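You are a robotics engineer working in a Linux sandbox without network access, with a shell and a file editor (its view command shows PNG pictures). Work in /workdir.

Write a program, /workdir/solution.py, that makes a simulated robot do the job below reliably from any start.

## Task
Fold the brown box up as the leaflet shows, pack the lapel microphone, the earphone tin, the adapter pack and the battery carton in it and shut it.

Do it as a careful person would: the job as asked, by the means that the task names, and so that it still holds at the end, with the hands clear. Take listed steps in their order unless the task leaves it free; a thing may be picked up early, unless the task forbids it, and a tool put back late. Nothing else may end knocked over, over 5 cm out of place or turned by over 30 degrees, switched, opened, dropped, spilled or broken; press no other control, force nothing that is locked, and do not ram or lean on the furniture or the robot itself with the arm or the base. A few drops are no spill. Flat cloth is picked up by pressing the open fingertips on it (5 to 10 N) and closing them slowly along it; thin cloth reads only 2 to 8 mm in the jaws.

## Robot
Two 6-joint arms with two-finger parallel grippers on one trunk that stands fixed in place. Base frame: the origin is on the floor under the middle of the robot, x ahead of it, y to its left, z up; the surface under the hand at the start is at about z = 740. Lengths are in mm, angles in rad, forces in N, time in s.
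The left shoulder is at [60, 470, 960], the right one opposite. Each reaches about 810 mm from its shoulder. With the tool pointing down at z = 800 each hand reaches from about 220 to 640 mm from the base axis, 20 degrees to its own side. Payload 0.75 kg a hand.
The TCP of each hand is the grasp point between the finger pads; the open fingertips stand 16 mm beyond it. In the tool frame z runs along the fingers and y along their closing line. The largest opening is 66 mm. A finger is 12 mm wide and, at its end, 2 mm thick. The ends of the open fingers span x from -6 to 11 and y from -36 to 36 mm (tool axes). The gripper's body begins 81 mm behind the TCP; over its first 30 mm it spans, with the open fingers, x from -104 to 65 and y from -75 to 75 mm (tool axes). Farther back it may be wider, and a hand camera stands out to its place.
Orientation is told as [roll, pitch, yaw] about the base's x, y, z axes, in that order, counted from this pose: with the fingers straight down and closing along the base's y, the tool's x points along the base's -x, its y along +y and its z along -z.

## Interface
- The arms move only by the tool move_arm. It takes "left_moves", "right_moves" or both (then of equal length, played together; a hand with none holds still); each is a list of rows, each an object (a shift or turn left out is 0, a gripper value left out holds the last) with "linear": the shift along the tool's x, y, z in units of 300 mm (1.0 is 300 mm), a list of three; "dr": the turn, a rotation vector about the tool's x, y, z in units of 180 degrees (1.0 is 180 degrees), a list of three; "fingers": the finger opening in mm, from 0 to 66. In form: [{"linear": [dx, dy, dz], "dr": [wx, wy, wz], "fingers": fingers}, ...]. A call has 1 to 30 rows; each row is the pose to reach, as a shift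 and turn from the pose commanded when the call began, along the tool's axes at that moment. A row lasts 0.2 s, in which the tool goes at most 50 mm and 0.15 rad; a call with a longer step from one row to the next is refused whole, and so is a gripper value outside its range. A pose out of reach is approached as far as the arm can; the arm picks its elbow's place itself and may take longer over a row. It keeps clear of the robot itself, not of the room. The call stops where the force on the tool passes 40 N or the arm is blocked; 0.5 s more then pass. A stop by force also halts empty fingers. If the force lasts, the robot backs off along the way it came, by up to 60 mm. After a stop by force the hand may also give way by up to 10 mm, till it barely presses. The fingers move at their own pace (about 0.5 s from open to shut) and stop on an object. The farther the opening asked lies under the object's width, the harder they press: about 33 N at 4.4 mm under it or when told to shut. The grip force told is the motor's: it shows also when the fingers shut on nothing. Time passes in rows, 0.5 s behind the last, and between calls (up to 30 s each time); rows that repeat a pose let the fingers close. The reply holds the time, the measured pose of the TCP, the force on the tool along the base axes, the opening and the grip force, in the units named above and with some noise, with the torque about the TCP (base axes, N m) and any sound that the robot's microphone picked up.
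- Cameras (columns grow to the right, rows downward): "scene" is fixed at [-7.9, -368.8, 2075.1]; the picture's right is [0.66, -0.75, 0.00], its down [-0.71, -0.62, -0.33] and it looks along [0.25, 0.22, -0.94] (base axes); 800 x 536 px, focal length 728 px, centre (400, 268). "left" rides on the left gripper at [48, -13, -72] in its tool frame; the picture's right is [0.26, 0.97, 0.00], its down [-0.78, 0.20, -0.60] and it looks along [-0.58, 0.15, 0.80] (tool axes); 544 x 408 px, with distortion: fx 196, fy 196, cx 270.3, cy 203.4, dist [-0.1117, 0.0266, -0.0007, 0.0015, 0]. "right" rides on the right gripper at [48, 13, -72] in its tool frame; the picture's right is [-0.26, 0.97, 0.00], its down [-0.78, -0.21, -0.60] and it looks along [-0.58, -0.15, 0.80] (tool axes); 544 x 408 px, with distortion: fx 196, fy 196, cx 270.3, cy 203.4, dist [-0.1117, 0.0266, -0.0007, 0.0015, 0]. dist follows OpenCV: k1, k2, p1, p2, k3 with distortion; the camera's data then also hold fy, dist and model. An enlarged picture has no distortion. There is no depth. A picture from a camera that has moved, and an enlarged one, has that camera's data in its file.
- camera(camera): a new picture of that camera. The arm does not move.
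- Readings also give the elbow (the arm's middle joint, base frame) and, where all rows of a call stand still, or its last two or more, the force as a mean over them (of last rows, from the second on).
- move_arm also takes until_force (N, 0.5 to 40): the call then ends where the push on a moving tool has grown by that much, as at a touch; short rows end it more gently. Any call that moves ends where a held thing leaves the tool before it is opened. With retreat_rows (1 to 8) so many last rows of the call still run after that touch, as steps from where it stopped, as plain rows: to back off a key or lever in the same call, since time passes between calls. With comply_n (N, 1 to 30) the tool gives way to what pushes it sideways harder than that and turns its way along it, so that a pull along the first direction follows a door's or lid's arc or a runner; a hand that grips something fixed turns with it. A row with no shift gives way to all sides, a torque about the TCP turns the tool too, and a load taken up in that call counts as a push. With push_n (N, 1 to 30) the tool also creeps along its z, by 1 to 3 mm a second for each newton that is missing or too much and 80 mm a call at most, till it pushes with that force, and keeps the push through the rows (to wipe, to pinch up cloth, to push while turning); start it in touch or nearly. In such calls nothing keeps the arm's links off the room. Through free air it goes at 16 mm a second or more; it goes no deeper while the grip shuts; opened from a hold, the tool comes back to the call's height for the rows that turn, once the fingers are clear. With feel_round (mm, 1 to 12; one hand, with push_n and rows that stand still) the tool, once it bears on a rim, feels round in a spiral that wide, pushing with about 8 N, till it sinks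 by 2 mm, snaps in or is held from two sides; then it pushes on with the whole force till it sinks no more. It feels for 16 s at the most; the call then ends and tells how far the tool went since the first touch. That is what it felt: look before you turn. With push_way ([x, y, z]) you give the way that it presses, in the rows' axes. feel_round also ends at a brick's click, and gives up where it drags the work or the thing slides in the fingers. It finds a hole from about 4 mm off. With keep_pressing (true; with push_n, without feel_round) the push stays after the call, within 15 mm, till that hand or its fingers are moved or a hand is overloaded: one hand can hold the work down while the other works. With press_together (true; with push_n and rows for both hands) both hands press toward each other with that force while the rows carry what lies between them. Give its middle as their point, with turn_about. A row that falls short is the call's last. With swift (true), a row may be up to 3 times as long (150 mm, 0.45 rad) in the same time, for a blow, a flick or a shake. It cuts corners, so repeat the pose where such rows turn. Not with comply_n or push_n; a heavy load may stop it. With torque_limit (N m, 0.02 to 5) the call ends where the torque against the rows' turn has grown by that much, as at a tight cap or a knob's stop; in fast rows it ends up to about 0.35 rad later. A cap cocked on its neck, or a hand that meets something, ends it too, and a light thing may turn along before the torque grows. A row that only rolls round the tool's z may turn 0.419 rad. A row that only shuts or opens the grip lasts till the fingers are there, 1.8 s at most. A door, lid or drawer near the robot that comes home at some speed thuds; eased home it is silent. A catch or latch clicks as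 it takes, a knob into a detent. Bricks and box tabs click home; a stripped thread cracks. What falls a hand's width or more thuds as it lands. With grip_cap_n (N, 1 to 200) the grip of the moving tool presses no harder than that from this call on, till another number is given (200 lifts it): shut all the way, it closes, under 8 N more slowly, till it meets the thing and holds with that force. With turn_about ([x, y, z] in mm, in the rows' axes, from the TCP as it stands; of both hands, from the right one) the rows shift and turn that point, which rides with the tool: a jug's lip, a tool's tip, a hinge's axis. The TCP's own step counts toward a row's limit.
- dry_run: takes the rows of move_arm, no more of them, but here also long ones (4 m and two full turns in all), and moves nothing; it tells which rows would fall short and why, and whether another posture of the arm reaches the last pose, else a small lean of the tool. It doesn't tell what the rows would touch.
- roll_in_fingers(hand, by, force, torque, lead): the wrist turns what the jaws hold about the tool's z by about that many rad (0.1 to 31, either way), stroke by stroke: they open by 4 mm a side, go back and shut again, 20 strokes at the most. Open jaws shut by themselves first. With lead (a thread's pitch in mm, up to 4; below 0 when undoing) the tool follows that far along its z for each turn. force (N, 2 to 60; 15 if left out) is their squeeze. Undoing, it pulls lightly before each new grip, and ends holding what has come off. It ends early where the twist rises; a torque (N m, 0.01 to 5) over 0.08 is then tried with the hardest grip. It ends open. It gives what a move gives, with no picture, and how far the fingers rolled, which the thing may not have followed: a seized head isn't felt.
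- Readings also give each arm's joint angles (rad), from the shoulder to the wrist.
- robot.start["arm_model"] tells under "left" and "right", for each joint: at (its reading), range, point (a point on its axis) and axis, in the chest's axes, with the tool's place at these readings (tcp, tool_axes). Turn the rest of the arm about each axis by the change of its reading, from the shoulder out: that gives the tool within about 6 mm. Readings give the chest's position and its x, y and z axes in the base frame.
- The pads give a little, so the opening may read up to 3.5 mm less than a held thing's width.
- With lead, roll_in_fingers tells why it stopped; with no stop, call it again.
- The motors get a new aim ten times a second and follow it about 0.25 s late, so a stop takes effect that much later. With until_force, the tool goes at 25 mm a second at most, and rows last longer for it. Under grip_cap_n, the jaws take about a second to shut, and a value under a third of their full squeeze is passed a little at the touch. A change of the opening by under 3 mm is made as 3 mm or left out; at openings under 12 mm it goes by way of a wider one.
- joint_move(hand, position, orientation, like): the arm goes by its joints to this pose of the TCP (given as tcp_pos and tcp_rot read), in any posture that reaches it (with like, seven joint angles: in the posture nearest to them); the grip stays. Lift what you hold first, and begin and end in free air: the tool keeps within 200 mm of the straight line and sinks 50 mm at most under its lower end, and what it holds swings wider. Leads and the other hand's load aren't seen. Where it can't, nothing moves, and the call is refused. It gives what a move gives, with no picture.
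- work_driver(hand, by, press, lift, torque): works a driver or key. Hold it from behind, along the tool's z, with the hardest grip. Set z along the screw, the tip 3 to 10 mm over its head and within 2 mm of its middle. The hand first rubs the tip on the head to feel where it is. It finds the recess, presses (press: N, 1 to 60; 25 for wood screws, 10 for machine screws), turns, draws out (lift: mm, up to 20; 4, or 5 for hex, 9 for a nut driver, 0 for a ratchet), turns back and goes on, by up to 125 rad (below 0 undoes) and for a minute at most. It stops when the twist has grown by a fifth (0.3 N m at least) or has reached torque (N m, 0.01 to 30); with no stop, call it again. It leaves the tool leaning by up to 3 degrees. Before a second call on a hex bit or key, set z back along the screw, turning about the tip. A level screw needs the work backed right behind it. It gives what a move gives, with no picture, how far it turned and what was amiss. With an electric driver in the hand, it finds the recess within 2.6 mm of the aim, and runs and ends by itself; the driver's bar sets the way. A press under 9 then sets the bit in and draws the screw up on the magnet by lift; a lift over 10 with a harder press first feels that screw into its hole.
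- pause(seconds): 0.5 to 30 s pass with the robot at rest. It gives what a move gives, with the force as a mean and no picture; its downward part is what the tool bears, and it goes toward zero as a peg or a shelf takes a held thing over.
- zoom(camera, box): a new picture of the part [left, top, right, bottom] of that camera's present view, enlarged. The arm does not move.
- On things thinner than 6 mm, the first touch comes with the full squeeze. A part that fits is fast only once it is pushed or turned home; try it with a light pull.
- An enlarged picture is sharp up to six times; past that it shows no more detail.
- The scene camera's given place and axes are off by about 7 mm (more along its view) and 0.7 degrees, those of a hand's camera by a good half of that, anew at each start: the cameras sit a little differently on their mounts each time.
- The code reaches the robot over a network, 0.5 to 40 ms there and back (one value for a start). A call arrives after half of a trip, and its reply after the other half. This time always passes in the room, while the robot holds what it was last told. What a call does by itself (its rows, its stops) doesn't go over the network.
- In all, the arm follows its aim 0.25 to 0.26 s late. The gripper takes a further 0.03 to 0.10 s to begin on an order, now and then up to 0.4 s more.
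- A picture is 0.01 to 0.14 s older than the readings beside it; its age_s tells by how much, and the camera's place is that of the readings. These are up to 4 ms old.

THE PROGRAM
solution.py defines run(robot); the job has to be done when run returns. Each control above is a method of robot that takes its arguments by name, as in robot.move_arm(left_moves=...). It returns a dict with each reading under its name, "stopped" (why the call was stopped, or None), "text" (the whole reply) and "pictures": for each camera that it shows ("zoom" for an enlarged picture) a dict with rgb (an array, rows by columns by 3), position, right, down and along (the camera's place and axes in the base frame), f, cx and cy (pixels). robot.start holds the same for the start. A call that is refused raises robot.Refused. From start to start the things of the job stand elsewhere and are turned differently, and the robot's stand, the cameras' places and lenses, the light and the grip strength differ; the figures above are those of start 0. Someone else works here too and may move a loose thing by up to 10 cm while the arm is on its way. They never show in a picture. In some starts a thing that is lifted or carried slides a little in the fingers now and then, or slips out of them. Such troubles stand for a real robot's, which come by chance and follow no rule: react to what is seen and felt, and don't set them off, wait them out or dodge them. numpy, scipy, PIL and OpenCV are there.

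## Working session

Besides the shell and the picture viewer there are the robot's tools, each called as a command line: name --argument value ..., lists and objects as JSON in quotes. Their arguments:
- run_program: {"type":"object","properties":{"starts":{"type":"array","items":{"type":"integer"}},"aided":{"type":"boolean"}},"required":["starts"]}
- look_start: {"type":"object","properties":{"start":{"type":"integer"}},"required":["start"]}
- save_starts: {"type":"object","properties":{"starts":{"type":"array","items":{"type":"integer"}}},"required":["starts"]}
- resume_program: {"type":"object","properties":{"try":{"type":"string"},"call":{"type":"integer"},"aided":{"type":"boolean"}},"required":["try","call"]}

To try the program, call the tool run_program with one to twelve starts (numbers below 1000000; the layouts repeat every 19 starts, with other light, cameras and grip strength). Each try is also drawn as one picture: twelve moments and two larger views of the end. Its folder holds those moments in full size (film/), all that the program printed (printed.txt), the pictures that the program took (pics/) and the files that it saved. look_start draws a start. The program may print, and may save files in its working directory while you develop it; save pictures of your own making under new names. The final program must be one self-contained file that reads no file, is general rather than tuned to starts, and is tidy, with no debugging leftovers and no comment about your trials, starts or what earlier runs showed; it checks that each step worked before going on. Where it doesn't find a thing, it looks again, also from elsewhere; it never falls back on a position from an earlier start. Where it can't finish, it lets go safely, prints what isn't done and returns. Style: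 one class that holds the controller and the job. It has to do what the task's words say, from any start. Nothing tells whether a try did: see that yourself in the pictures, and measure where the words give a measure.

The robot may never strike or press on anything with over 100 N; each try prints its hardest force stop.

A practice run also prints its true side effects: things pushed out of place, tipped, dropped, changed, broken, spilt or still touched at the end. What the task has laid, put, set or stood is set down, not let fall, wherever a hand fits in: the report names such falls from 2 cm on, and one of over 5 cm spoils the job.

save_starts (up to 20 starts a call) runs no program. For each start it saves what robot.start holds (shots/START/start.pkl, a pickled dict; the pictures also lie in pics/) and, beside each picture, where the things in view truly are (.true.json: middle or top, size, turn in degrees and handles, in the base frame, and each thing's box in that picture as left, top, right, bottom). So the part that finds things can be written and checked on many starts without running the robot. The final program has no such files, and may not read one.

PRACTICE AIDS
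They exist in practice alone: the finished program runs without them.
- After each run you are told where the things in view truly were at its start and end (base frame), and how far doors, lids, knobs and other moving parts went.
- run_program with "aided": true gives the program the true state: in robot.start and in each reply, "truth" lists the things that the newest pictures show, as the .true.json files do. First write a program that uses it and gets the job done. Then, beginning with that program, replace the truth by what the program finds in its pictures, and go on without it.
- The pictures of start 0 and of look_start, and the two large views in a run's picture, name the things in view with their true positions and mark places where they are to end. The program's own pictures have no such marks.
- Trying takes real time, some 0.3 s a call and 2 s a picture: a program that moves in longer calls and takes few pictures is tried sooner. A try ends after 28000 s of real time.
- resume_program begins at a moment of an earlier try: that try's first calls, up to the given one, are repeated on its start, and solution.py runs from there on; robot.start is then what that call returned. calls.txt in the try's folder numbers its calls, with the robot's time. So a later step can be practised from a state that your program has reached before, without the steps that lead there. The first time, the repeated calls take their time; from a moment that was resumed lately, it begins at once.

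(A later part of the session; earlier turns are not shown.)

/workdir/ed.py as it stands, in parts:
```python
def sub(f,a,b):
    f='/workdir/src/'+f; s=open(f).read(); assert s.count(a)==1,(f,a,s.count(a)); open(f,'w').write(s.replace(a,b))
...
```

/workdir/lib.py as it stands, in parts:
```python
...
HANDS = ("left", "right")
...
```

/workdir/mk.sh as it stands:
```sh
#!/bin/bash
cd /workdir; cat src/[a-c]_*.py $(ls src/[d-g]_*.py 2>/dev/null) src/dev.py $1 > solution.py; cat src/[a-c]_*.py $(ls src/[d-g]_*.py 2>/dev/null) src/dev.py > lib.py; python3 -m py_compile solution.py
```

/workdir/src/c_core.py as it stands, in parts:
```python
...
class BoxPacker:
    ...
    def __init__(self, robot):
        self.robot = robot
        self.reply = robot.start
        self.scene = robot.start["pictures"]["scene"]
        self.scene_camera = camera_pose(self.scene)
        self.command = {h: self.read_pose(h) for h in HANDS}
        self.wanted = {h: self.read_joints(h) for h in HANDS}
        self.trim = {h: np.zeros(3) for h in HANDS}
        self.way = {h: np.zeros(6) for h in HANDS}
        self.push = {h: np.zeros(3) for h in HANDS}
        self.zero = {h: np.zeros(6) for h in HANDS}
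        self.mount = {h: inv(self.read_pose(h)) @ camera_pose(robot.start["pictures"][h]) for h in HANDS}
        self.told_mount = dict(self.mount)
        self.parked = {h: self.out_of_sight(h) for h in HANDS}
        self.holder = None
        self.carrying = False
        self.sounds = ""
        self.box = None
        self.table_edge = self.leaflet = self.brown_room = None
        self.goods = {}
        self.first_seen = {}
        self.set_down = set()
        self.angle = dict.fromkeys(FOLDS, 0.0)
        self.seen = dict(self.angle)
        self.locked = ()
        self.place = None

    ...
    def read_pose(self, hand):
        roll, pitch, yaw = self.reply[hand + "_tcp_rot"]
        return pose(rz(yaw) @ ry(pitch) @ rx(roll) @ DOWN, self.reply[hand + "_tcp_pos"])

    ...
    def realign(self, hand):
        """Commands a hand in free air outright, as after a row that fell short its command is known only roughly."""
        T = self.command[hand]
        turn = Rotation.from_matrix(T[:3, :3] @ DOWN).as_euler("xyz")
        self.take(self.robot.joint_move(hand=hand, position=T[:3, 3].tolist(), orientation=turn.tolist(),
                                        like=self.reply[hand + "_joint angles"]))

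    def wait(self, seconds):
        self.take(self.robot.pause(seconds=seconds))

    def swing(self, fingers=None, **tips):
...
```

```bash
cd /workdir && cat src/f_job.py && cat e30.py && cat outs.sh && cat tmp/drift.py
```

```text
    # -------- the steps

    def prise_front(self, squeeze):
        """Lifts the inner wall's edge off the table. Tells whether it stayed in the jaws."""
        self.hold("left", -10, 48, 35, -82)
        held = self.prise("right", self.crease("wall top"), 52.8, squeeze + 2, upto=32, back=7, inward=0, clinch=24)
        self.angle["inner wall"] = 14.0 * held
        self.let_go("left")
        return held

    def prise_side(self, end, squeeze):
        """Lifts a side's edge off the table. Tells whether it stayed in the jaws."""
        panel = end + " side"
        self.hold("right", 0, -115, 35, 82)
        held = self.prise("left", self.crease(panel, 66 * ENDS[end]), width_of(panel), squeeze)
        self.angle[panel] = 15.0 * held
        self.let_go("right")
        return held

    def fold_side(self, end):
        """Stands a side up; its ears stay behind, pointing outward."""
        s = ENDS[end]
        self.hold("right", 0, -48, 35, 82, force=16)
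        styles = [(s, tilt, -s * skew) for tilt in (-24, -18, -12, -6, 0) for skew in (10, 20, 30, 40)]
        self.fold_over(end + " side", 66 * s, 157 + s, styles)
        self.angle.update({f"{end} front ear": -38.0, f"{end} back ear": -38.0})
        self.let_go("right")

    def turn_ear_in(self, end, which):
        """Folds an ear in, with the other hand on the floor."""
        holder, s = ("left", 1) if which == "front" else ("right", -1)
        self.hold(holder, 0, 48 * s, 35, -82 * s)
        self.fold_ear(end, which)
        self.let_go(holder)

    def fold_front(self, move):
        """Does a move on the front wall, with the left hand on the floor."""
        self.hold("left", -10, 48, 35, -82, force=16)
        move()
        self.let_go("left")

    def hold_tray(self):
        """The right hand holds the tray down from inside."""
        self.hold("right", -20, -10, 32, 85, 180, force=14)

    def raise_back_wall(self):
        """Holds the back wall upright for a while, so that the lid stays well off the table."""
        self.hold_tray()
        poses = self.push_lid(12)
        self.note("left", "up")
        self.wait(6)
        self.note("left", "held")
        self.glide(left=poses[:1:-1] + [poses[2] @ shift([0, 0, -110])])
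        self.angle["back wall"] = 39.0
        self.let_go("right")

    def fold_wing(self, end):
        """It takes two holds: the one that reaches a flat wing would meet the lid before the wing is far enough over."""
        panel, s = end + " wing", ENDS[end]
        self.hold_tray()
        if self.angle[panel] < 58:
            self.twist(panel, 30, 54 * s, 120, (78 * s, 82 * s, 86 * s))
        else:
            self.twist(panel, 31, 57 * s, 157 if self.angle[panel] < 75 else 162, (66 * s, 70 * s, 62 * s))
        self.let_go("right")

    def fold_flap(self):
        """Creases the lid's flap so far that a fingertip can bend it on while the lid is shut."""
        self.hold_tray()
        self.twist("flap", 20, 0, 100, (10, 5, 15, 20, 70))
        self.let_go("right")

    # -------- doing a step till it has worked

    def guarded(self, step):
        """Gives what a step gives or, if something upsets it, backs off and gives None."""
        try:
            return step()
        except Upset as why:
            print(f"Backing off: {why}")
            self.back_off()
            return None

    def attempt(self, step, *outcomes):
        """One go at a step, with the box at its place, and a look at what came of it. Gives what the step gives."""
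        if self.angle["lid"] < 60 and self.astray(22, 6):
            self.bring_to(self.place)
        self.step_note(step)
        result = self.guarded(step)
        self.see(*outcomes)
        return result

    def until(self, done, step, what, *outcomes, tries=4):
        """Repeats a step till what is seen says that it is done."""
        for _ in range(tries):
            if done():
                return
            self.attempt(step, *outcomes)
        if not done():
            raise GiveUp(f"{what} didn't work")

    def astray(self, mm, degrees):
        """Whether the box is so far from its place."""
        return np.greater(apart(self.box, self.place), (mm, np.radians(degrees))).any()

    def bring_to(self, place):
        """Brings the box to a place. Sliding the blank, it aims the turn beyond that by what the fingertips may slip."""
        self.place = place
        for weight, beyond in ((9, 0.25), (11, 0.4), (13, 0.6), (14, 0.8), (14, 1), (14, 1)):
            if self.astray(12, 3.5):
                self.step_note(self.tow if self.locked else self.slide)
                aimed = place @ pose(rz(-beyond * yaw_of(self.box)), 0)
                self.guarded(partial(self.tow, place) if self.locked else partial(self.slide, aimed, weight))
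                self.see()
        if self.astray(35, 10):
            raise GiveUp("the box won't slide to where both hands reach it")

    def prise_up(self, panel, prise):
        """Raises a flat panel a little, squeezing harder whenever its edge has slipped out of the jaws."""
        for squeeze in (14, 16, 18):
            if self.angle[panel] > 20 or self.attempt(partial(prise, squeeze)):
                return

    def fold_up(self, panel, least, fold, prise):
        """Folds a panel till it rests at an angle, prising it anew where the finger didn't get under it."""
        for _ in range(4):
            self.attempt(fold)
            if self.angle[panel] > least:
                return
            if self.angle[panel] < 25:
                prise()
        if self.angle[panel] < least - 6:
            raise GiveUp(f"the {panel} won't stay folded")

    def back_off(self):
        """Lets go of whatever the jaws have, lifts the hands, the holding one last, and parks them.
        A finger that is caught is drawn back along itself."""
        caught = []
        for hand in sorted(HANDS, key=lambda h: h == self.holder):
            if hand == self.holder:
                self.holder = None
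            opening = self.reply[hand + "_gripper_width"]
            for opening, back in ((min(opening + 12, 66) * (opening > 1), 0), (opening, 50), (66, 50), (0, 50)):
                try:
                    self.send({hand: [self.wanted[hand]] * 3}, {hand: opening}, {hand: [0, 0, 0]})
                    out = self.target(hand) @ shift([0, 0, -back])
                    up = self.within_reach(hand, shift([0, 0, max(TABLE + 130 - out[2, 3], 0)]) @ out)
                    self.glide(speed=60, **{hand: [out, up]})
                    self.park(hand)
                    self.realign(hand)
                    self.grip(hand, 66)
                    break
                except Upset:
                    continue
            else:
                caught.append(hand)
        if caught:
            raise GiveUp(f"the {caught[0]} hand is caught")

    # -------- the job

    def middle_of_strip(self):
        """The x at which the hands have room for the box between the table's edge and the leaflet."""
        foot, slope = self.leaflet
        return max(min(430, foot + 160 * slope - 185), self.table_edge[0] + 80)

    def fold_tray(self):
        """The sides, their four ears, and the front wall rolled over the front ears till its tabs click."""
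        self.bring_to(shift([self.middle_of_strip(), 90, TABLE]))
        angle = self.angle
        prises = {end: partial(self.prise_up, end + " side", partial(self.prise_side, end)) for end in ENDS}
        for prise in prises.values():
            prise()
        for end, prise in prises.items():
            self.fold_up(end + " side", 87, partial(self.fold_side, end), prise)
        for which in ("front", "back"):
            for end in ENDS:
                ear = f"{end} {which} ear"
                self.until(lambda: angle[ear] > 75, partial(self.turn_ear_in, end, which), "folding the " + ear)
        prise = partial(self.prise_up, "inner wall", self.prise_front)
        prise()
        self.fold_up("front wall", 40, partial(self.fold_front, self.raise_front_wall), prise)
        self.until(lambda: angle["front wall"] > 82 and "click" in self.sounds, partial(self.fold_front, self.roll_front_wall),
                   "locking the front wall", dict(zip(FRONT, (56, 55, 25))))
        angle.update(LOCKED)
        self.seen, self.locked = dict(angle), tuple(LOCKED)

    def fold_back_wall(self):
        """The back wall comes up, with the lid on it."""
        self.bring_to(shift([self.middle_of_strip(), -55, TABLE]))
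        self.until(lambda: self.angle["back wall"] > 12, self.tip_tray, "lifting the lid")
        self.until(lambda: self.angle["back wall"] + self.angle["lid"] > 30, self.raise_back_wall, "raising the back wall",
                   {"back wall": 24.0, "lid": 24.0})

    def fold_rims(self):
        """The lid's two wings, then its flap."""
        for end in ("far", "near"):
            wing, fold = end + " wing", partial(self.fold_wing, end)
            self.until(lambda: self.angle[wing] > 80, fold, "folding the " + wing, tries=6)
            if self.angle[wing] < 87:
                self.attempt(fold)
        self.until(self.flap_stands, self.fold_flap, "folding the flap")

    def flap_stands(self):
        """Whether the flap is far enough over, or edge-on to the camera: beyond that it is lost in the lid's outline."""
        out, _, up = carry(inv(self.crease("flap")), self.scene_camera[:3, 3])
        return self.angle["flap"] > np.clip(np.degrees(np.arctan2(up, out)) - 8, 10, 48)

    def pack(self):
        """Packs each thing, then looks at all again, as one may have been shifted since."""
        def packed(name):
            self.find(name)
            return name in self.set_down and self.inside(name)

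        for _ in range(2):
            for name in GOODS:
                self.until(partial(packed, name), partial(self.fetch, name), "packing the " + name, tries=5)

    def shut_lid(self):
        self.until(lambda: self.angle["lid"] > 85 and self.angle["back wall"] > 82, self.shut, "shutting the lid",
                   {"back wall": 50.0, "lid": 44.0, "flap": 68.0})

    def survey(self):
        """Finds the blank, and learns from it where the cameras and the hands truly are."""
        if not any(self.guarded(lambda: self.find_blank() and self.calibrate()) for _ in range(3)):
            raise GiveUp("the flat blank can't be made out")
        self.learn_room()
        self.see()

    def job(self):
        """Does the stages in turn. If one can't be done, lets go and says what is left."""
        stages = [(self.survey, "finding the blank"), (self.fold_tray, "folding the sides, the ears and the front wall"),
                  (self.fold_back_wall, "raising the back wall"), (self.fold_rims, "folding the lid's wings and flap"),
                  (self.pack, "packing the goods"), (self.shut_lid, "shutting the lid")]
        try:
            while stages:
                stages[0][0]()
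                stages.pop(0)
            print("The box is folded, packed and shut.")
        except Exception as why:
            self.fail_note()
            print(f"Stopped: {why}. Not done: {'; '.join(what for _, what in stages)}.")
            try:
                self.back_off()
            except (GiveUp, self.robot.Refused) as trouble:
                print(f"Couldn't get clear: {trouble}.")
def run(robot):
    d=pickle.load(open('/workdir/runs/098_start1024/calib.pkl','rb')); b=BoxPacker.__new__(BoxPacker); b.__dict__.update(d); b.robot=Counting(robot,395); OWNER.append(b)
    b.frame=None; b.sounds='click'; b.box=b.place=shift([430,-55,TABLE]); b.angle.update(LOCKED); b.angle.update({'near back ear':87,'far back ear':87}); b.seen=dict(b.angle); b.locked=tuple(LOCKED)
    b.guarded(lambda: b.take(robot.start))
    for h in HANDS: print(h,'off by',(b.tip(h)-b.target(h))[:3,3])
    b.see()
    BoxPacker.survey=BoxPacker.fold_tray=lambda s:None
    b.job()
#!/bin/bash
# outs.sh N : short account of the last N runs
cd /workdir; for d in $(ls -d runs/* | tail -${1:-1}); do echo "== $d"; python3 - $d $2 <<'Q'
import sys,re,ast
prev={}; line=''; brief=len(sys.argv)>2; steps=[]
for l in open(sys.argv[1]+'/out.txt'):
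    l=l.rstrip()
    if l.startswith('STEP'): line=l[5:]; steps.append(line.split()[0])
    elif l.startswith('SEE'):
        m=re.match(r'SEE (\d+) \S+ (\[.*?\]) (\S+) (\{.*\}) \|(.*)',l); A=eval(m.group(4))
        ch={k:round(v) for k,v in A.items() if abs(v-prev.get(k,0))>3}; prev=A
        if not brief or 'misfit' in m.group(5) or 'xy' in m.group(5) or line.endswith('_18',0,len(line.split()[0]) if line else 0) or (len(steps)>1 and steps[-1] in steps[:-1] and steps[-1]!='slide' and not(steps[-1].startswith('fold_wing') and steps.count(steps[-1])==2)) or steps[-1:]==['shut']: print(' ',line,'->',*re.sub(r'[.\[\]]','',m.group(2)).split(),m.group(3),ch or '',m.group(5).strip())
        line=''
    elif 'easiest' in l:
        if float(l.split()[-1])<-3: print('   ',l.strip())
    elif l.startswith('  find'):
        w=l.split()
        if 'TRUE' in l or 'None' in l or float(w[5])>1.6: print('  ',l)
    elif l.startswith(('left','right','blank','{','SOUND','scene fit True','scene [0.','edge')) and 'thud' not in l or not l: pass
    elif l.startswith('cal rms'): print('   ',l[:13],l[l.index('box'):])
    elif l.startswith(('  upset','Backing')) and 'force' in l: pass
    elif l.startswith('STOP'): print('   ',steps[-1:],l[:60])
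    else: print('   ',l[:160])
print('  steps',len(steps),'slides',steps.count('slide'))
Q
done | tr -d "'" | sed 's/np.float64//g'
import pickle,glob,re,sys
sys.path.insert(0,'/workdir')
from lib import *
for run in sys.argv[1:]:
    r=glob.glob('runs/'+run+'*')[0]; t=open(r+'/notes.txt').read()
    print(r,'slips',re.findall(r'slip (\d+)',t),'stops',re.findall(r'STOP (\d+)',t))
    for f in sorted(glob.glob(r+'/state_*.pkl'),key=lambda f:int(re.search(r'state_(\d+)',f).group(1)))[::2]:
        n,d=pickle.load(open(f,'rb')); b=BoxPacker.__new__(BoxPacker); b.__dict__.update(d); out=[]
        for h in HANDS:
            M,W=b.read_pose(h),forward(h,b.wanted[h]); out+=[h[0],(M-W)[:3,3].round().astype(int),np.degrees(rotvec(M[:3,:3]@W[:3,:3].T)).round(1)]
        print('  ',n,*out)
```

```bash
cd /workdir && cat src/e_lid.py && cat src/dev.py && cat e15.py
```

```text
    # -------- the tray as a whole

    def take_side(self, boxes):
        """The right hand takes the tray's near side by its faces. Gives the hand's poses for some poses of the tray."""
        def plan(style):
            poses = [pose(rz(yaw_of(box)) @ aim(*style), carry(box, [-96.5, 5, 27])) for box in boxes]
            return [shift([0, 0, 80]) @ poses[0], *poses]

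        above, *poses = plan(self.easiest("right", plan, [(lean, 90, roll) for lean in range(6, 37, 6) for roll in (90, -90)]))
        self.swing(fingers={"right": 36}, right=above)
        self.check_box()
        self.glide(right=poses[0])
        self.settle("right")
        self.grip("right", 0, 16)
        self.note("right", "pinched")
        return poses

    def leave_side(self):
        """The right hand lets go of the tray's side."""
        self.grip("right", 30, 16)
        self.note("right", "open")
        self.glide(right=self.within_reach("right", shift([0, 0, 90]) @ self.target("right")))
        self.grip("right", 66)
        self.park()

    def tow(self, goal):
        """Draws the tray over the table to a pose."""
        self.glide(speed=50, right=self.take_side([blend(self.box, goal, f) for f in np.linspace(0, 1, 5)]))
        self.settle("right", tries=2)
        self.box = goal
        self.note("right", "towed")
        self.leave_side()

    def tip_tray(self):
        """Tips the tray while the left hand holds the back wall down. Set down again, the tray lifts
        the back wall and the lid off the table."""
        crease = self.crease("back wall")
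        self.hold("left", 40, 118, 40, -82)
        poses = self.take_side([crease @ pose(ry(a), 0) @ inv(crease) @ self.box for a in np.radians(np.linspace(0, 52, 8))])
        self.glide(speed=40, right=poses[1:])
        self.note("right", "up")
        self.wait(6)
        self.glide(speed=60, right=poses[:1:-1])
        self.note("right", "back")
        self.lift_off("left")
        self.glide(speed=40, right=poses[1::-1])
        self.angle["back wall"] = 16.0
        self.leave_side()

    # -------- the lid

    def twist(self, panel, out, along, upto, skews):
        """Takes a panel of the raised lid by its faces, `out` and `along` from its crease, and turns it
        about that. The fingers point at the crease, but for a skew toward one of its ends."""
        def pinching(angle, style):
            side, skew = style
            R = rz(np.radians(skew)) @ np.column_stack([[0, -side, 0], [0, 0, side], [-1, 0, 0]])
            return self.standing(panel, {panel: angle}) @ pose(R, [out, along, 0])

        def path(style):
            angles = np.r_[np.linspace(self.angle[panel], upto, 10), np.linspace(upto, sprung_back(upto), 4)[1:]]
            poses = [pinching(a, style) for a in angles]
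            before, after = [T @ shift([0, 0, -50]) for T in (poses[0], poses[-1])]
            return [shift([-10, 40, 45]) @ before, before, *poses, after, shift([-10, 40, 45]) @ after]

        way = path(self.easiest("left", path, [(side, skew) for skew in skews for side in (-1, 1)]))
        coming, turning, easing, leaving = way[:3], way[3:12], way[12:15], way[15:]
        self.swing(fingers={"left": 40}, left=coming[0])
        self.glide(left=coming[1:])
        self.settle("left", tries=2)
        self.note("left", "round", self.crease(panel))
        if not 0.7 < self.grip("left", 0) < 10:
            raise Upset(f"the jaws have missed the {panel}")
        self.note("left", f"pinched {self.reply['left_gripper_width']}", self.crease(panel))
        self.glide(speed=40, left=turning)
        self.note("left", "turned", self.crease(panel))
        self.wait(8)
        self.glide(speed=60, left=easing)
        self.grip("left", 24)
        self.note("left", "open", self.crease(panel))
        self.glide(left=leaving)
        self.angle[panel] = sprung_back(upto)

    def pushing(self, panel, angles, lean, out):
        """Pose with both open fingertips on a panel's outside. A lean above 0 is the left hand's, from behind the box."""
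        R = self.box[:3, :3] @ aim(lean, -90, -90 * np.sign(lean))
        return pose(R, self.behind(panel, angles, R, 1, out, 0))

    def push_lid(self, upto):
        """The left hand takes the back wall up and the lid over to an angle. Gives the poses it went through.
        It pushes as near to the back wall as it can, or the lid's own crease would give first."""
        def pushing(back, lid):
            out = np.interp(back, [16, 40, 80], [184, 152, 97])
            panel, out = ("flap", out - width_of("lid")) if self.angle["flap"] < 20 else ("lid", min(out, 152))
            return self.pushing(panel, {"back wall": back, "lid": lid}, np.interp(back + lid, [70, 154], [62, 54]), out)

        poses = [pushing(back, self.angle["lid"]) for back in np.linspace(self.angle["back wall"], 90, 6)]
        poses += [pushing(90, lid) for lid in np.arange(upto, self.angle["lid"], -10)[::-1]]
        behind = shift(-70 * poses[0][:3, 2]) @ poses[0]
        self.swing(fingers={"left": 66}, left=shift([0, 0, 70]) @ behind)
        self.glide(left=[shift([0, 0, -6]) @ T for T in (behind, poses[0])])
        self.glide(speed=80, left=poses)
        return poses

    def back_up(self, hand, wall):
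        """Sets both open fingertips against a wall's outside, so that the box can't slide that way."""
        stop = self.pushing(wall, {wall: 90}, -42 * MIRROR[hand], 34)
        away = self.crease(wall)[:3, 0]
        self.glide(fingers={hand: 66}, **{hand: [shift(35 * away + [0, 0, 60]) @ stop, shift(12 * away) @ stop]})
        self.settle(hand)
        self.glide(speed=20, **{hand: stop})
        self.note(hand, "stop")

    def shut(self):
        """The left hand brings the lid over while the right backs the front wall, unless the lid is over
        already. Then the flap is tucked in."""
        away, lid = self.crease("front wall")[:3, 0], self.angle["back wall"] + self.angle["lid"] - 89
        self.swing(right=shift([0, -40, 90]) @ self.pushing("front wall", {}, -42, 34))
        self.check_box()
        if lid < 66:
            self.back_up("right", "front wall")
            self.push_lid(62)
            self.note("left", "over")
            self.angle.update({"back wall": 90.0, "lid": 62.0})
            self.glide(right=shift(50 * away + [0, 0, 50]) @ self.target("right"))
        else:
            self.swing(left=shift([0, 0, 90]) @ self.pushing("back wall", {}, 42, 34))
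        self.tuck(62 if lid < 66 else min(lid, 78))
        self.angle.update({"back wall": 88.0, "lid": 92.0, "flap": 87.0})
        self.let_go(*HANDS)

    def tuck(self, start):
        """From an angle of the lid on, the left hand backs the box while the right bends the flap in
        behind the front wall and presses the lid home. A flap that rests on the wall only slides off
        it while nothing presses on the lid."""
        crease = self.crease("front wall")

        def outside(panel, angles, out):
            return carry(inv(crease) @ self.standing(panel, {"back wall": 89, **angles}), [out, 0, -CARD / 2])[::2]

        def tucking(lid, flap, side):
            """The right hand's pose and opening with one fingertip on the lid and one on the flap."""
            on_lid = outside("lid", {"lid": lid - 3 * (lid == start > 62)}, 144)
            on_flap = outside("flap", {"lid": lid, "flap": flap}, np.interp(lid, [70, 80], [27, 20]))
            return self.astride(crease, side, 0, on_lid, on_flap)

        rest = np.clip(self.angle["flap"], 54, 72)      # as creased, if the camera can't make it out
        stages = [(start, flap) for flap in (rest - 12, rest, 75, 90, 102, 112)]
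        stages += [stage for stage in TUCK if stage[0] > start]
        sides = [side for side, _ in self.either_way("right", crease, [0])]
        side = self.easiest("right", lambda k: [tucking(*stage, k)[0] for stage in stages], sides)
        poses, openings = zip(*[tucking(*stage, side) for stage in stages])
        self.swing(right=shift(45 * crease[:3, 0] + [0, 0, 30]) @ poses[0])
        self.glide(fingers={"right": openings[0]}, right=shift([0, 0, 18]) @ poses[0])
        self.settle("right")
        self.glide(speed=30, right=poses[0])
        self.note("right", "on lid")
        self.glide(left=shift(-60 * crease[:3, 0] + [0, 0, 25]) @ self.target("left"))
        self.back_up("left", "back wall")
        self.frame = None
        self.follow("right", poses[1:6], openings[1:6], limit=8)
        self.insist("right", 8, 1.5)
        self.follow("right", poses[6:], openings[6:], limit=8)
        self.note("left", "backing")
        for lid, tilt, opening in PRESS:
            T = self.finger_at(crease, side, tilt, 0, *outside("lid", {"lid": lid}, 144), -opening / 2)
            self.follow("right", [T], [opening], limit=8)
            if self.tip("right")[2, 3] > T[2, 3] + 7:
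                raise Upset("the lid won't go down")
        self.insist("right", 12, 1.5)
        self.note("right", "pressed")
        self.wait(5)
        self.glide(left=shift(-20 * crease[:3, 0]) @ self.target("left"))

import pickle, os
from PIL import Image
np.set_printoptions(precision=2, suppress=True, linewidth=220)
LOG=[]; OWNER=[]; KNOWN={}; SHOWN={}
class Counting:
    def __init__(s, robot, n=0): s._r=robot; s.n=n; s.start=robot.start; s.Refused=robot.Refused
    def __getattr__(s, name):
        f=getattr(s._r,name)
        def call(**kw):
            s.n+=1; r=f(**kw); s.last=r; KNOWN.update(true_angles(r))
            for l in r.get('text','').split('\n'):
                if any(w in l.lower() for w in ('sound','click','thud','heard','crack')): print('SOUND',s.n,l,[k for k in r if 'sound' in k or 'hear' in k])
            if name=='move_arm' and OWNER: LOG.append((s.n,{h:OWNER[0].command[h].copy() for h in HANDS},{k:v for k,v in r.items() if k not in('text','pictures')}))
            return r
        return call
def save(b, tag, quiet=False):
    d={k:v for k,v in b.__dict__.items() if k!='robot'}; d['reply']={k:v for k,v in b.reply.items() if k!='pictures'}
    d['KNOWN']=dict(KNOWN); d.pop('note',None)
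    pickle.dump((b.robot.n,d),open(f'state_{b.robot.n}.pkl','wb')); quiet or print('== saved',tag,'call',b.robot.n,'t',b.reply['t'])
def begin(robot, state=None):
    if state is None: OWNER.append(BoxPacker(Counting(robot))); return OWNER[0]
    n,d=pickle.load(open('/workdir/runs/'+state,'rb')); b=BoxPacker.__new__(BoxPacker); b.holder=b.frame=None; b.trim={h:np.zeros(3) for h in HANDS}; b.push={h:np.zeros(3) for h in HANDS}; b.angle={p:0.0 for p in PANELS if p!='floor'}; KNOWN.update(d.pop('KNOWN',{})); b.__dict__.update(d); b.robot=Counting(robot,n); OWNER.append(b); return b
def angles(r):
    return {short(t['name']):t['now'] for t in r.get('truth',[]) if 'now' in t and abs(t['now'])>0.5}
def boxtruth(r):
    return [(t['centre'],t['yaw'],t['tilt']) for t in r.get('truth',[]) if t['name']=='brown box']
def show(b,h,tag=''):
    T=inv(b.box)@b.tip(h); W=inv(b.box)@b.target(h)
    print(tag,h[0],'tip',T[:3,3].round(1),'err',(T[:3,3]-W[:3,3]).round(1),'F',b.reply[h+'_wrist_force'],angles(b.robot.last),boxtruth(b.robot.last))
def hsnap(b,h,tag):
    pic,q=b.look(h); Image.fromarray(pic['rgb']).save(f's_{b.robot.n:03d}_{tag}.png'); print('  hsnap',b.robot.n,tag,angles(b.robot.last))

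PIV={'left side':(-96.5,0),'left back ear':(-121.9,88.3),'back wall':(0,91.6),'left front ear':(-121.9,-88.3),'front wall':(0,-91.6),'left lid wing':(-92,227.3),'right lid wing':(92,227.3),'wall top':(0,-140.5),'lid':(0,140.5),'inner wall':(0,-147.4),'right side':(96.5,0),'right front ear':(121.9,-88.3),'right back ear':(121.9,88.3),'lid flap':(0,314)}
def true_box(r):
    T={t['name']:t for t in r['truth']}; A=[(0,0)]; Q=[T['brown box']['centre'][:2]]
    for k,v in PIV.items():
        t=T.get('brown box '+k)
        if t and abs(t['pivot'][2]-741.5)<1.6 and abs(np.hypot(*np.subtract(t['pivot'][:2],Q[0]))-np.hypot(*v))<2: A.append(v); Q.append(t['pivot'][:2])
    A=np.array(A,float); Q=np.array(Q,float); a=A-A.mean(0); q=Q-Q.mean(0)
    th=np.arctan2((a[:,0]*q[:,1]-a[:,1]*q[:,0]).sum(),(a*q).sum()) if len(A)>2 else np.radians(T['brown box']['yaw'])
    return pose(rz(th),np.r_[Q.mean(0)-rz(th)[:2,:2]@A.mean(0),TABLE])

def short(n): return n[10:].replace('left','near').replace('right','far').replace('lid wing','wing').replace('lid flap','flap')
def live(b): return bool(getattr(b.robot,'last',{}).get('truth')) and any(t['name']=='brown box' for t in b.robot.last['truth'])
def true_angles(r): return {short(t['name']):t['now'] for t in r.get('truth',[]) if 'now' in t and t['name'].startswith('brown box')}
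def note(b,h,tag,frame=None):
    if mocked(b): return
    B=b.C@true_box(b.robot.last) if live(b) and hasattr(b,'C') else b.box
    F=B if frame is None else B@inv(b.box)@frame; w=b.reply[h+'_gripper_width']; T=inv(F)@b.tip(h); e=(inv(F)@b.tip(h)-inv(F)@b.target(h))[:3,3]
    D=inv(b.box)@B; a={k:v for k,v in KNOWN.items() if abs(v-SHOWN.get(k,b.angle[k]))>0.9}; SHOWN.update(a); tilt=[t['tilt'] for t in b.robot.last.get('truth',[]) if t['name']=='brown box']
    tips=sorted([carry(T,[0,s*w/2,0]).round().astype(int).tolist() for s in ((1,-1) if w>4 else (0,))])
    nprint(f"  [{b.robot.n}] {h[0]} {tag}",*tips,'e',e.round().astype(int),'w%.0f g%.0f'%(w,b.reply[h+'_grip_force']),a,'box',D[:2,3].round().astype(int),round(np.degrees(yaw_of(D)),1),*([f'tilt {tilt[0]}'] if tilt and tilt[0] else []),*[l for l in b.reply['text'].split('\n') if 'sound' in l.lower() or 'click' in l.lower()])
BoxPacker.sounds=''; BoxPacker.carrying=False; BoxPacker.note=note; BoxPacker.frame=None
import builtins, sys
if os.getcwd()!='/workdir':
    _out=open('out.txt','w')
    _notes=open('notes.txt','w')
    def nprint(*a,**k): builtins.print(*a,**k,file=_notes,flush=True)
    def print(*a,**k): builtins.print(*a,**k,file=_out,flush=True); nprint(*a,**k)
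else: nprint=print
def stop_note(b):
    r=b.reply; why=r['stopped'] or [l for l in r['text'].split('\n') if 'reach' in l]
    if 'left the tool' in str(why): nprint('  slip',b.robot.n); return
    print('STOP',b.robot.n,str(why)[:170],*[(h,np.degrees(b.read_joints(h)).round().astype(int).tolist(),r[h+'_wrist_force'],carry(inv(b.box),b.tip(h)[:3,3]).round().tolist()) for h in HANDS])
BoxPacker.stop_note=stop_note

def mocked(b): return isinstance(b.robot._r,tuple(globals().get('MOCKS',())))
def step_note(b,step):
    f=getattr(step,'func',step); b.tag='_'.join([f.__name__]+[getattr(a,'__name__',str(a)).replace(' ','_') for a in getattr(step,'args',())])
    save(b,'',quiet=True); print('STEP',b.tag,b.robot.n)
def see_note(b,pic,camera,guesses,wrong,box,angle):
    d=dict(pic=pic,camera=camera,before=b.box.copy(),guesses=guesses,box=box,angle=angle,joints={h:b.read_joints(h)+b.zero[h] for h in HANDS},lines=(b.table_edge,b.leaflet),locked=b.locked,brown=b.brown_room,scene={k:v for k,v in b.scene.items() if k!='rgb'}); err=''
    if 'truth' in b.robot.start:
        r=b.robot.last if live(b) else b.robot.camera(camera='scene')
        if live(b):
            B=true_box(r)
            if not hasattr(b,'C'): b.C=box@inv(B)
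            D=inv(b.C@B)@box; d['true']=(b.C@B,dict(KNOWN))
            err={k:round(v) for k,v in KNOWN.items() if abs(v-angle[k])>4}
            if apart(D,np.eye(4))[0]>2.5: err['xy']=D[:2,3].round().tolist()
    n=f'{b.robot.n:03d}_{b.tag}'; pickle.dump(d,open(f'w_{n}.pkl','wb')); Image.fromarray(pic['rgb']).save(f's_{n}.png')
    print('SEE',b.robot.n,b.tag,box[:2,3].round(),round(np.degrees(yaw_of(box)),1),{k:round(float(v),1) for k,v in angle.items() if abs(v)>0.6},'|',f'misfit {wrong:.2f}' if wrong>0.015 else '',f'TRUE {err}' if err else '')
def check_note(b,pic,box,gain):
    d,a=apart(box,b.box)
    if d>5 or a>0.04: print('  check',b.robot.n,round(d),round(np.degrees(a),1),'gain',round(gain)); Image.fromarray(pic['rgb']).save(f's_{b.robot.n:03d}_check.png')
def find_note(b,name,pic,camera,found):
    T=[t for t in b.robot.last.get('truth',[]) if t['name']==name]
    pickle.dump(dict(pic=pic,camera=camera,name=name,truth=T,C=getattr(b,'C',None),box=b.box),open(f'f_{b.robot.n:03d}.pkl','wb')); Image.fromarray(pic['rgb']).save(f's_{b.robot.n:03d}_find.png')
    print('  find',b.robot.n,name,'hand' if 'dist' in pic else 'scene',*([round(found[0],2),(inv(b.box)@found[1])[:2,3].round(),round(np.degrees(yaw_of(inv(b.box)@found[1])))] if found else [None]),*[('TRUE',carry(inv(b.box)@b.C,t['centre']).round().tolist(),t['tilt']) for t in T if t['tilt']>2 or not found or np.linalg.norm(carry(b.C,t['centre'])-found[1][:3,3])>5])
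BoxPacker.tag='flat'
for f in (step_note,see_note,check_note,find_note): setattr(BoxPacker,f.__name__,f)
def fail_note(b):
    import traceback; print('FAILED',b.robot.n,traceback.format_exc()[-700:])
BoxPacker.fail_note=fail_note
def run(robot):
    begin(robot).job()
```

```bash
cd /workdir && cat ed.py && python3 - <<'E'
from ed import *
sub('src/c_core.py','''        self.carrying = False
        self.sounds''','''        self.carrying = False
        self.adrift = set()
        self.sounds''')
sub('src/c_core.py','''        self.command = {h: self.read_pose(h) for h in HANDS}
        if "left the tool" in stop''','''        self.command = {h: self.read_pose(h) for h in HANDS}
        if not reply["stopped"]:
            self.adrift = set(HANDS)
        if "left the tool" in stop''')
sub('src/c_core.py','''        """Commands a hand in free air outright, as after a row that fell short its command is known only roughly."""
        T = self.command[hand]
''','''        """After a row that fell short the robot's command is known only roughly. This commands a hand in free
        air outright, and counts on from where it comes to rest, as at the start."""
        T = self.command[hand]
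''')
sub('src/c_core.py','''                                        like=self.reply[hand + "_joint angles"]))
''','''                                        like=self.reply[hand + "_joint angles"]))
        self.wait(0.5)
        self.command = {**self.command, hand: self.read_pose(hand)}
        self.adrift.discard(hand)
''')
sub('src/f_job.py','''                    self.realign(hand)
''','''                    if hand in self.adrift:
                        self.realign(hand)
''')
E
sed -i 's/b.frame=None; b.sounds/b.adrift=set(); b.frame=None; b.sounds/' e30.py; sed -i 's/^BoxPacker.sounds=.., BoxPacker.carrying/&/; s/BoxPacker.sounds=\x27\x27; /BoxPacker.sounds=\x27\x27; BoxPacker.adrift=frozenset(); /' src/dev.py; grep -n adrift src/* ; ./mk.sh e30.py
```

```text
def sub(f,a,b):
    f='/workdir/src/'+f; s=open(f).read(); assert s.count(a)==1,(f,a,s.count(a)); open(f,'w').write(s.replace(a,b))
def between(f,a,b,new):
    f='/workdir/src/'+f; s=open(f).read(); assert s.count(a)==1,(f,a,s.count(a)); i=s.index(a); j=s.index(b,i+1) if b else len(s); open(f,'w').write(s[:i]+new+s[j:])
src/dev.py:54:BoxPacker.sounds=''; BoxPacker.adrift=frozenset(); BoxPacker.carrying=False; BoxPacker.note=note; BoxPacker.frame=NoneTraceback (most recent call last):
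  File "<stdin>", line 2, in <module>
  File "/workdir/ed.py", line 2, in sub
    f='/workdir/src/'+f; s=open(f).read(); assert s.count(a)==1,(f,a,s.count(a)); open(f,'w').write(s.replace(a,b))
                           ~~~~^^^
FileNotFoundError: [Errno 2] No such file or directory: '/workdir/src/src/c_core.py'
```

resume_program --try "098_start1024" --call 395 --aided true

```text
start 1024: the program ran to its end; ended at 1363 s after 384 calls; force stops 0; side effects: none; picture: runs/115_start1024/film.png
truly, at the start (base frame, mm): brown box middle [439.0, 42.0, 741.0], turned -3.0 degrees; lapel microphone middle [587.0, -248.0, 754.0], turned -81.0 degrees; brown box inside top [439.0, 44.0, 743.0], turned -3.0 degrees; earphone tin middle [507.0, -257.0, 754.0], turned -84.0 degrees; adapter pack middle [432.0, -266.0, 754.0], turned -87.0 degrees; battery carton middle [366.0, -273.0, 753.0], turned -80.0 degrees; goods tray middle [480.0, -260.0, 745.0], turned -84.0 degrees; brown box left side middle [318.0, 48.0, 741.0], turned to 0.0 degrees (shut 90.0, open 0.0); brown box left back ear middle [324.0, 164.0, 741.0], turned to 0.0 degrees (shut 90.0, open 0.0); brown box inner wall middle [430.0, -129.0, 741.0], turned to 0.0 degrees (shut 90.0, open 0.0); brown box back wall middle [445.0, 158.0, 741.0], turned to -0.0 degrees (shut 90.0, open 0.0); brown box left front ear middle [312.0, -69.0, 741.0], turned to -0.0 degrees (shut 90.0, open 0.0); brown box front wall middle [433.0, -74.0, 741.0], turned to -0.0 degrees (shut 90.0, open 0.0); brown box wall top middle [431.0, -102.0, 741.0], turned to -0.0 degrees (shut 90.0, open 0.0); brown box right front ear middle [553.0, -81.0, 741.0], turned to -0.0 degrees (shut 90.0,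 open 0.0); brown box right side middle [560.0, 36.0, 741.0], turned to 0.0 degrees (shut 90.0, open 0.0)
truly, at the end (base frame, mm): brown box middle [428.0, -58.0, 741.0], turned 1.0 degrees; brown box inside top [428.0, -56.0, 743.0], turned 1.0 degrees; goods tray middle [480.0, -260.0, 745.0], turned -84.0 degrees
truly, parts that move: brown box left side turns from 90 (shut) to 0 (open) degrees: 0 at the start, 0 to 89.9 on the way, 89.6 at the end; brown box left back ear turns from 90 (shut) to 0 (open) degrees: 0 at the start, 0 to 90.1 on the way, 89.4 at the end; brown box inner wall turns from 90 (shut) to 0 (open) degrees: 0 at the start, 0 to 97.8 on the way, 97.4 at the end; brown box back wall turns from 90 (shut) to 0 (open) degrees: -0 at the start, -0 to 90.5 on the way, 87.5 at the end; brown box left front ear turns from 90 (shut) to 0 (open) degrees: -0 at the start, -0 to -0 on the way, -0 at the end; brown box front wall turns from 90 (shut) to 0 (open) degrees: -0 at the start, -0 to 89.5 on the way, 89.5 at the end; brown box wall top turns from 90 (shut) to 0 (open) degrees: -0 at the start, -0 to 81.6 on the way, 81.6 at the end; brown box right front ear turns from 90 (shut) to 0 (open) degrees: -0 at the start, -0 to -0 on the way, -0 at the end
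```

```bash
cd /workdir && python3 - <<'E'
from ed import *
sub('c_core.py','''        self.carrying = False
        self.sounds''','''        self.carrying = False
        self.adrift = set()
        self.sounds''')
sub('c_core.py','''        self.command = {h: self.read_pose(h) for h in HANDS}
        if "left the tool" in stop''','''        self.command = {h: self.read_pose(h) for h in HANDS}
        if not reply["stopped"]:
            self.adrift = set(HANDS)
        if "left the tool" in stop''')
sub('c_core.py','''        """Commands a hand in free air outright, as after a row that fell short its command is known only roughly."""
        T = self.command[hand]
''','''        """After a row that fell short the robot's command is known only roughly. This commands a hand in free
        air outright, and counts on from where it comes to rest, as at the start."""
        T = self.command[hand]
''')
sub('c_core.py','''                                        like=self.reply[hand + "_joint angles"]))
''','''                                        like=self.reply[hand + "_joint angles"]))
        self.wait(0.5)
        self.command = {**self.command, hand: self.read_pose(hand)}
        self.adrift.discard(hand)
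''')
sub('f_job.py','''                    self.realign(hand)
''','''                    if hand in self.adrift:
                        self.realign(hand)
''')
E
grep -n adrift src/* ; ./mk.sh e30.py && echo built
```

```text
src/c_core.py:44:        self.adrift = set()
src/c_core.py:70:            self.adrift = set(HANDS)
src/c_core.py:159:        self.adrift.discard(hand)
src/dev.py:54:BoxPacker.sounds=''; BoxPacker.adrift=frozenset(); BoxPacker.carrying=False; BoxPacker.note=note; BoxPacker.frame=None
src/f_job.py:151:                    if hand in self.adrift:
built
```

resume_program --try "098_start1024" --call 395 --aided true

```text
start 1024: the program ran to its end; ended at 1242 s after 311 calls; force stops 0; side effects: none; picture: runs/116_start1024/film.png
truly, at the start (base frame, mm): brown box middle [439.0, 42.0, 741.0], turned -3.0 degrees; lapel microphone middle [587.0, -248.0, 754.0], turned -81.0 degrees; brown box inside top [439.0, 44.0, 743.0], turned -3.0 degrees; earphone tin middle [507.0, -257.0, 754.0], turned -84.0 degrees; adapter pack middle [432.0, -266.0, 754.0], turned -87.0 degrees; battery carton middle [366.0, -273.0, 753.0], turned -80.0 degrees; goods tray middle [480.0, -260.0, 745.0], turned -84.0 degrees; brown box left side middle [318.0, 48.0, 741.0], turned to 0.0 degrees (shut 90.0, open 0.0); brown box left back ear middle [324.0, 164.0, 741.0], turned to 0.0 degrees (shut 90.0, open 0.0); brown box inner wall middle [430.0, -129.0, 741.0], turned to 0.0 degrees (shut 90.0, open 0.0); brown box back wall middle [445.0, 158.0, 741.0], turned to -0.0 degrees (shut 90.0, open 0.0); brown box left front ear middle [312.0, -69.0, 741.0], turned to -0.0 degrees (shut 90.0, open 0.0); brown box front wall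 middle [433.0, -74.0, 741.0], turned to -0.0 degrees (shut 90.0, open 0.0); brown box wall top middle [431.0, -102.0, 741.0], turned to -0.0 degrees (shut 90.0, open 0.0); brown box right front ear middle [553.0, -81.0, 741.0], turned to -0.0 degrees (shut 90.0, open 0.0); brown box right side middle [560.0, 36.0, 741.0], turned to 0.0 degrees (shut 90.0, open 0.0)
truly, at the end (base frame, mm): brown box middle [435.0, -47.0, 741.0], turned 3.0 degrees; brown box inside top [435.0, -45.0, 743.0], turned 3.0 degrees; goods tray middle [480.0, -260.0, 745.0], turned -84.0 degrees
truly, parts that move: brown box left side turns from 90 (shut) to 0 (open) degrees: 0 at the start, 0 to 89.9 on the way, 88.8 at the end; brown box left back ear turns from 90 (shut) to 0 (open) degrees: 0 at the start, 0 to 90.1 on the way, 89.6 at the end; brown box inner wall turns from 90 (shut) to 0 (open) degrees: 0 at the start, 0 to 97.8 on the way, 97.3 at the end; brown box back wall turns from 90 (shut) to 0 (open) degrees: -0 at the start, -0 to 90.5 on the way, 87.6 at the end; brown box left front ear turns from 90 (shut) to 0 (open) degrees: -0 at the start, -0 to -0 on the way, -0 at the end; brown box front wall turns from 90 (shut) to 0 (open) degrees: -0 at the start, -0 to 89.5 on the way, 89.5 at the end; brown box wall top turns from 90 (shut) to 0 (open) degrees: -0 at the start, -0 to 81.7 on the way, 81.7 at the end; brown box right front ear turns from 90 (shut) to 0 (open) degrees: -0 at the start, -0 to -0 on the way, -0 at the end
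```

```bash
cd /workdir && ./outs.sh 1 && python3 tmp/drift.py 116 && python3 tmp/drift.py 115
```

```text
== runs/116_start1024
    [] STOP 395 ["right hand out of reach, approached as far as the
    Backing off: out of reach
   -> 429 -50 1.0 {front wall: 90, wall top: 80, inner wall: 99, near side: 90, near front ear: 90, near back ear: 86, far side: 90, far front ear: 90, far back ear: 87} 
  tip_tray 408 -> 429 -52 0.6 {back wall: 15} 
  raise_back_wall 433 -> 430 -51 0.8 {back wall: 40} 
  fold_wing_far 450 -> 431 -49 1.1 {far wing: 70} 
  fold_wing_far 472 -> 432 -47 1.8 {far wing: 91} 
  fold_wing_near 494 -> 433 -45 2.1 {near wing: 70} 
  fold_wing_near 516 -> 433 -44 2.9 {near wing: 89} 
  fold_flap 537 -> 434 -44 2.7 {flap: 58} 
  fetch_lapel_microphone 560 -> 434 -43 2.7  
  fetch_earphone_tin 581 -> 434 -43 2.7  
  fetch_adapter_pack 604 -> 434 -43 2.7  
  fetch_battery_carton 628 -> 434 -43 2.7  
  shut 655 -> 433 -46 2.7 {back wall: 87, lid: 97, flap: 87} 
    The box is folded, packed and shut.
  steps 12 slides 0
runs/116_start1024 slips [] stops ['395']
   408 l [3 1 0] [ 0.5  0.4 -0.2] r [-2  0  0] [ 0.1  0.1 -0.3]
   450 l [1 1 0] [ 0.   0.1 -0.2] r [4 0 6] [ 0.4 -0.8  0.1]
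   494 l [ 1  1 -1] [ 0.1  0.2 -0.1] r [4 2 4] [ 0.2 -1.  -0. ]
   537 l [1 1 0] [ 0.4 -0.2 -0.3] r [3 1 3] [ 0.4 -0.9 -0. ]
   581 l [-1 -1  1] [ 0.2  0.1 -0.1] r [3 0 4] [-0.  -0.8  0.1]
   628 l [-1 -1  1] [0.3 0.1 0.1] r [ 3 -1  4] [-0.  -0.7  0. ]
runs/115_start1024 slips ['761'] stops ['395']
   406 l [ 0  1 -3] [ 0.3  0.8 -0.2] r [-4  0 -7] [ 0.7  1.  -0.3]
   449 l [-3  1 -4] [0.4 0.7 0.1] r [-3  1 -4] [ 0.6  0.4 -0.3]
   493 l [-2  1 -4] [ 0.1  0.6 -0.2] r [ 0  0 -4] [ 0.5  0.4 -0.3]
   524 l [-4  1 -4] [ 0.4  0.6 -0.2] r [-1  0 -2] [ 0.5  0.6 -0.2]
   568 l [-1  1 -3] [0.5 0.3 0.1] r [ 0  2 -3] [ 0.5  0.2 -0.1]
   613 l [-1  0 -4] [ 0.2  0.5 -0.1] r [ 0  1 -6] [ 0.6  0.3 -0.2]
   653 l [-3  0 -4] [0.1 0.5 0.1] r [ 1  2 -4] [0.5 0.7 0.2]
   699 l [-3  0 -4] [0.1 0.5 0.1] r [-1  3 -3] [ 0.4  0.6 -0.1]
```

```bash
cd /workdir && cp -r src tmp/src_116 && ./mk.sh e15.py && echo built
```

```text
built
```

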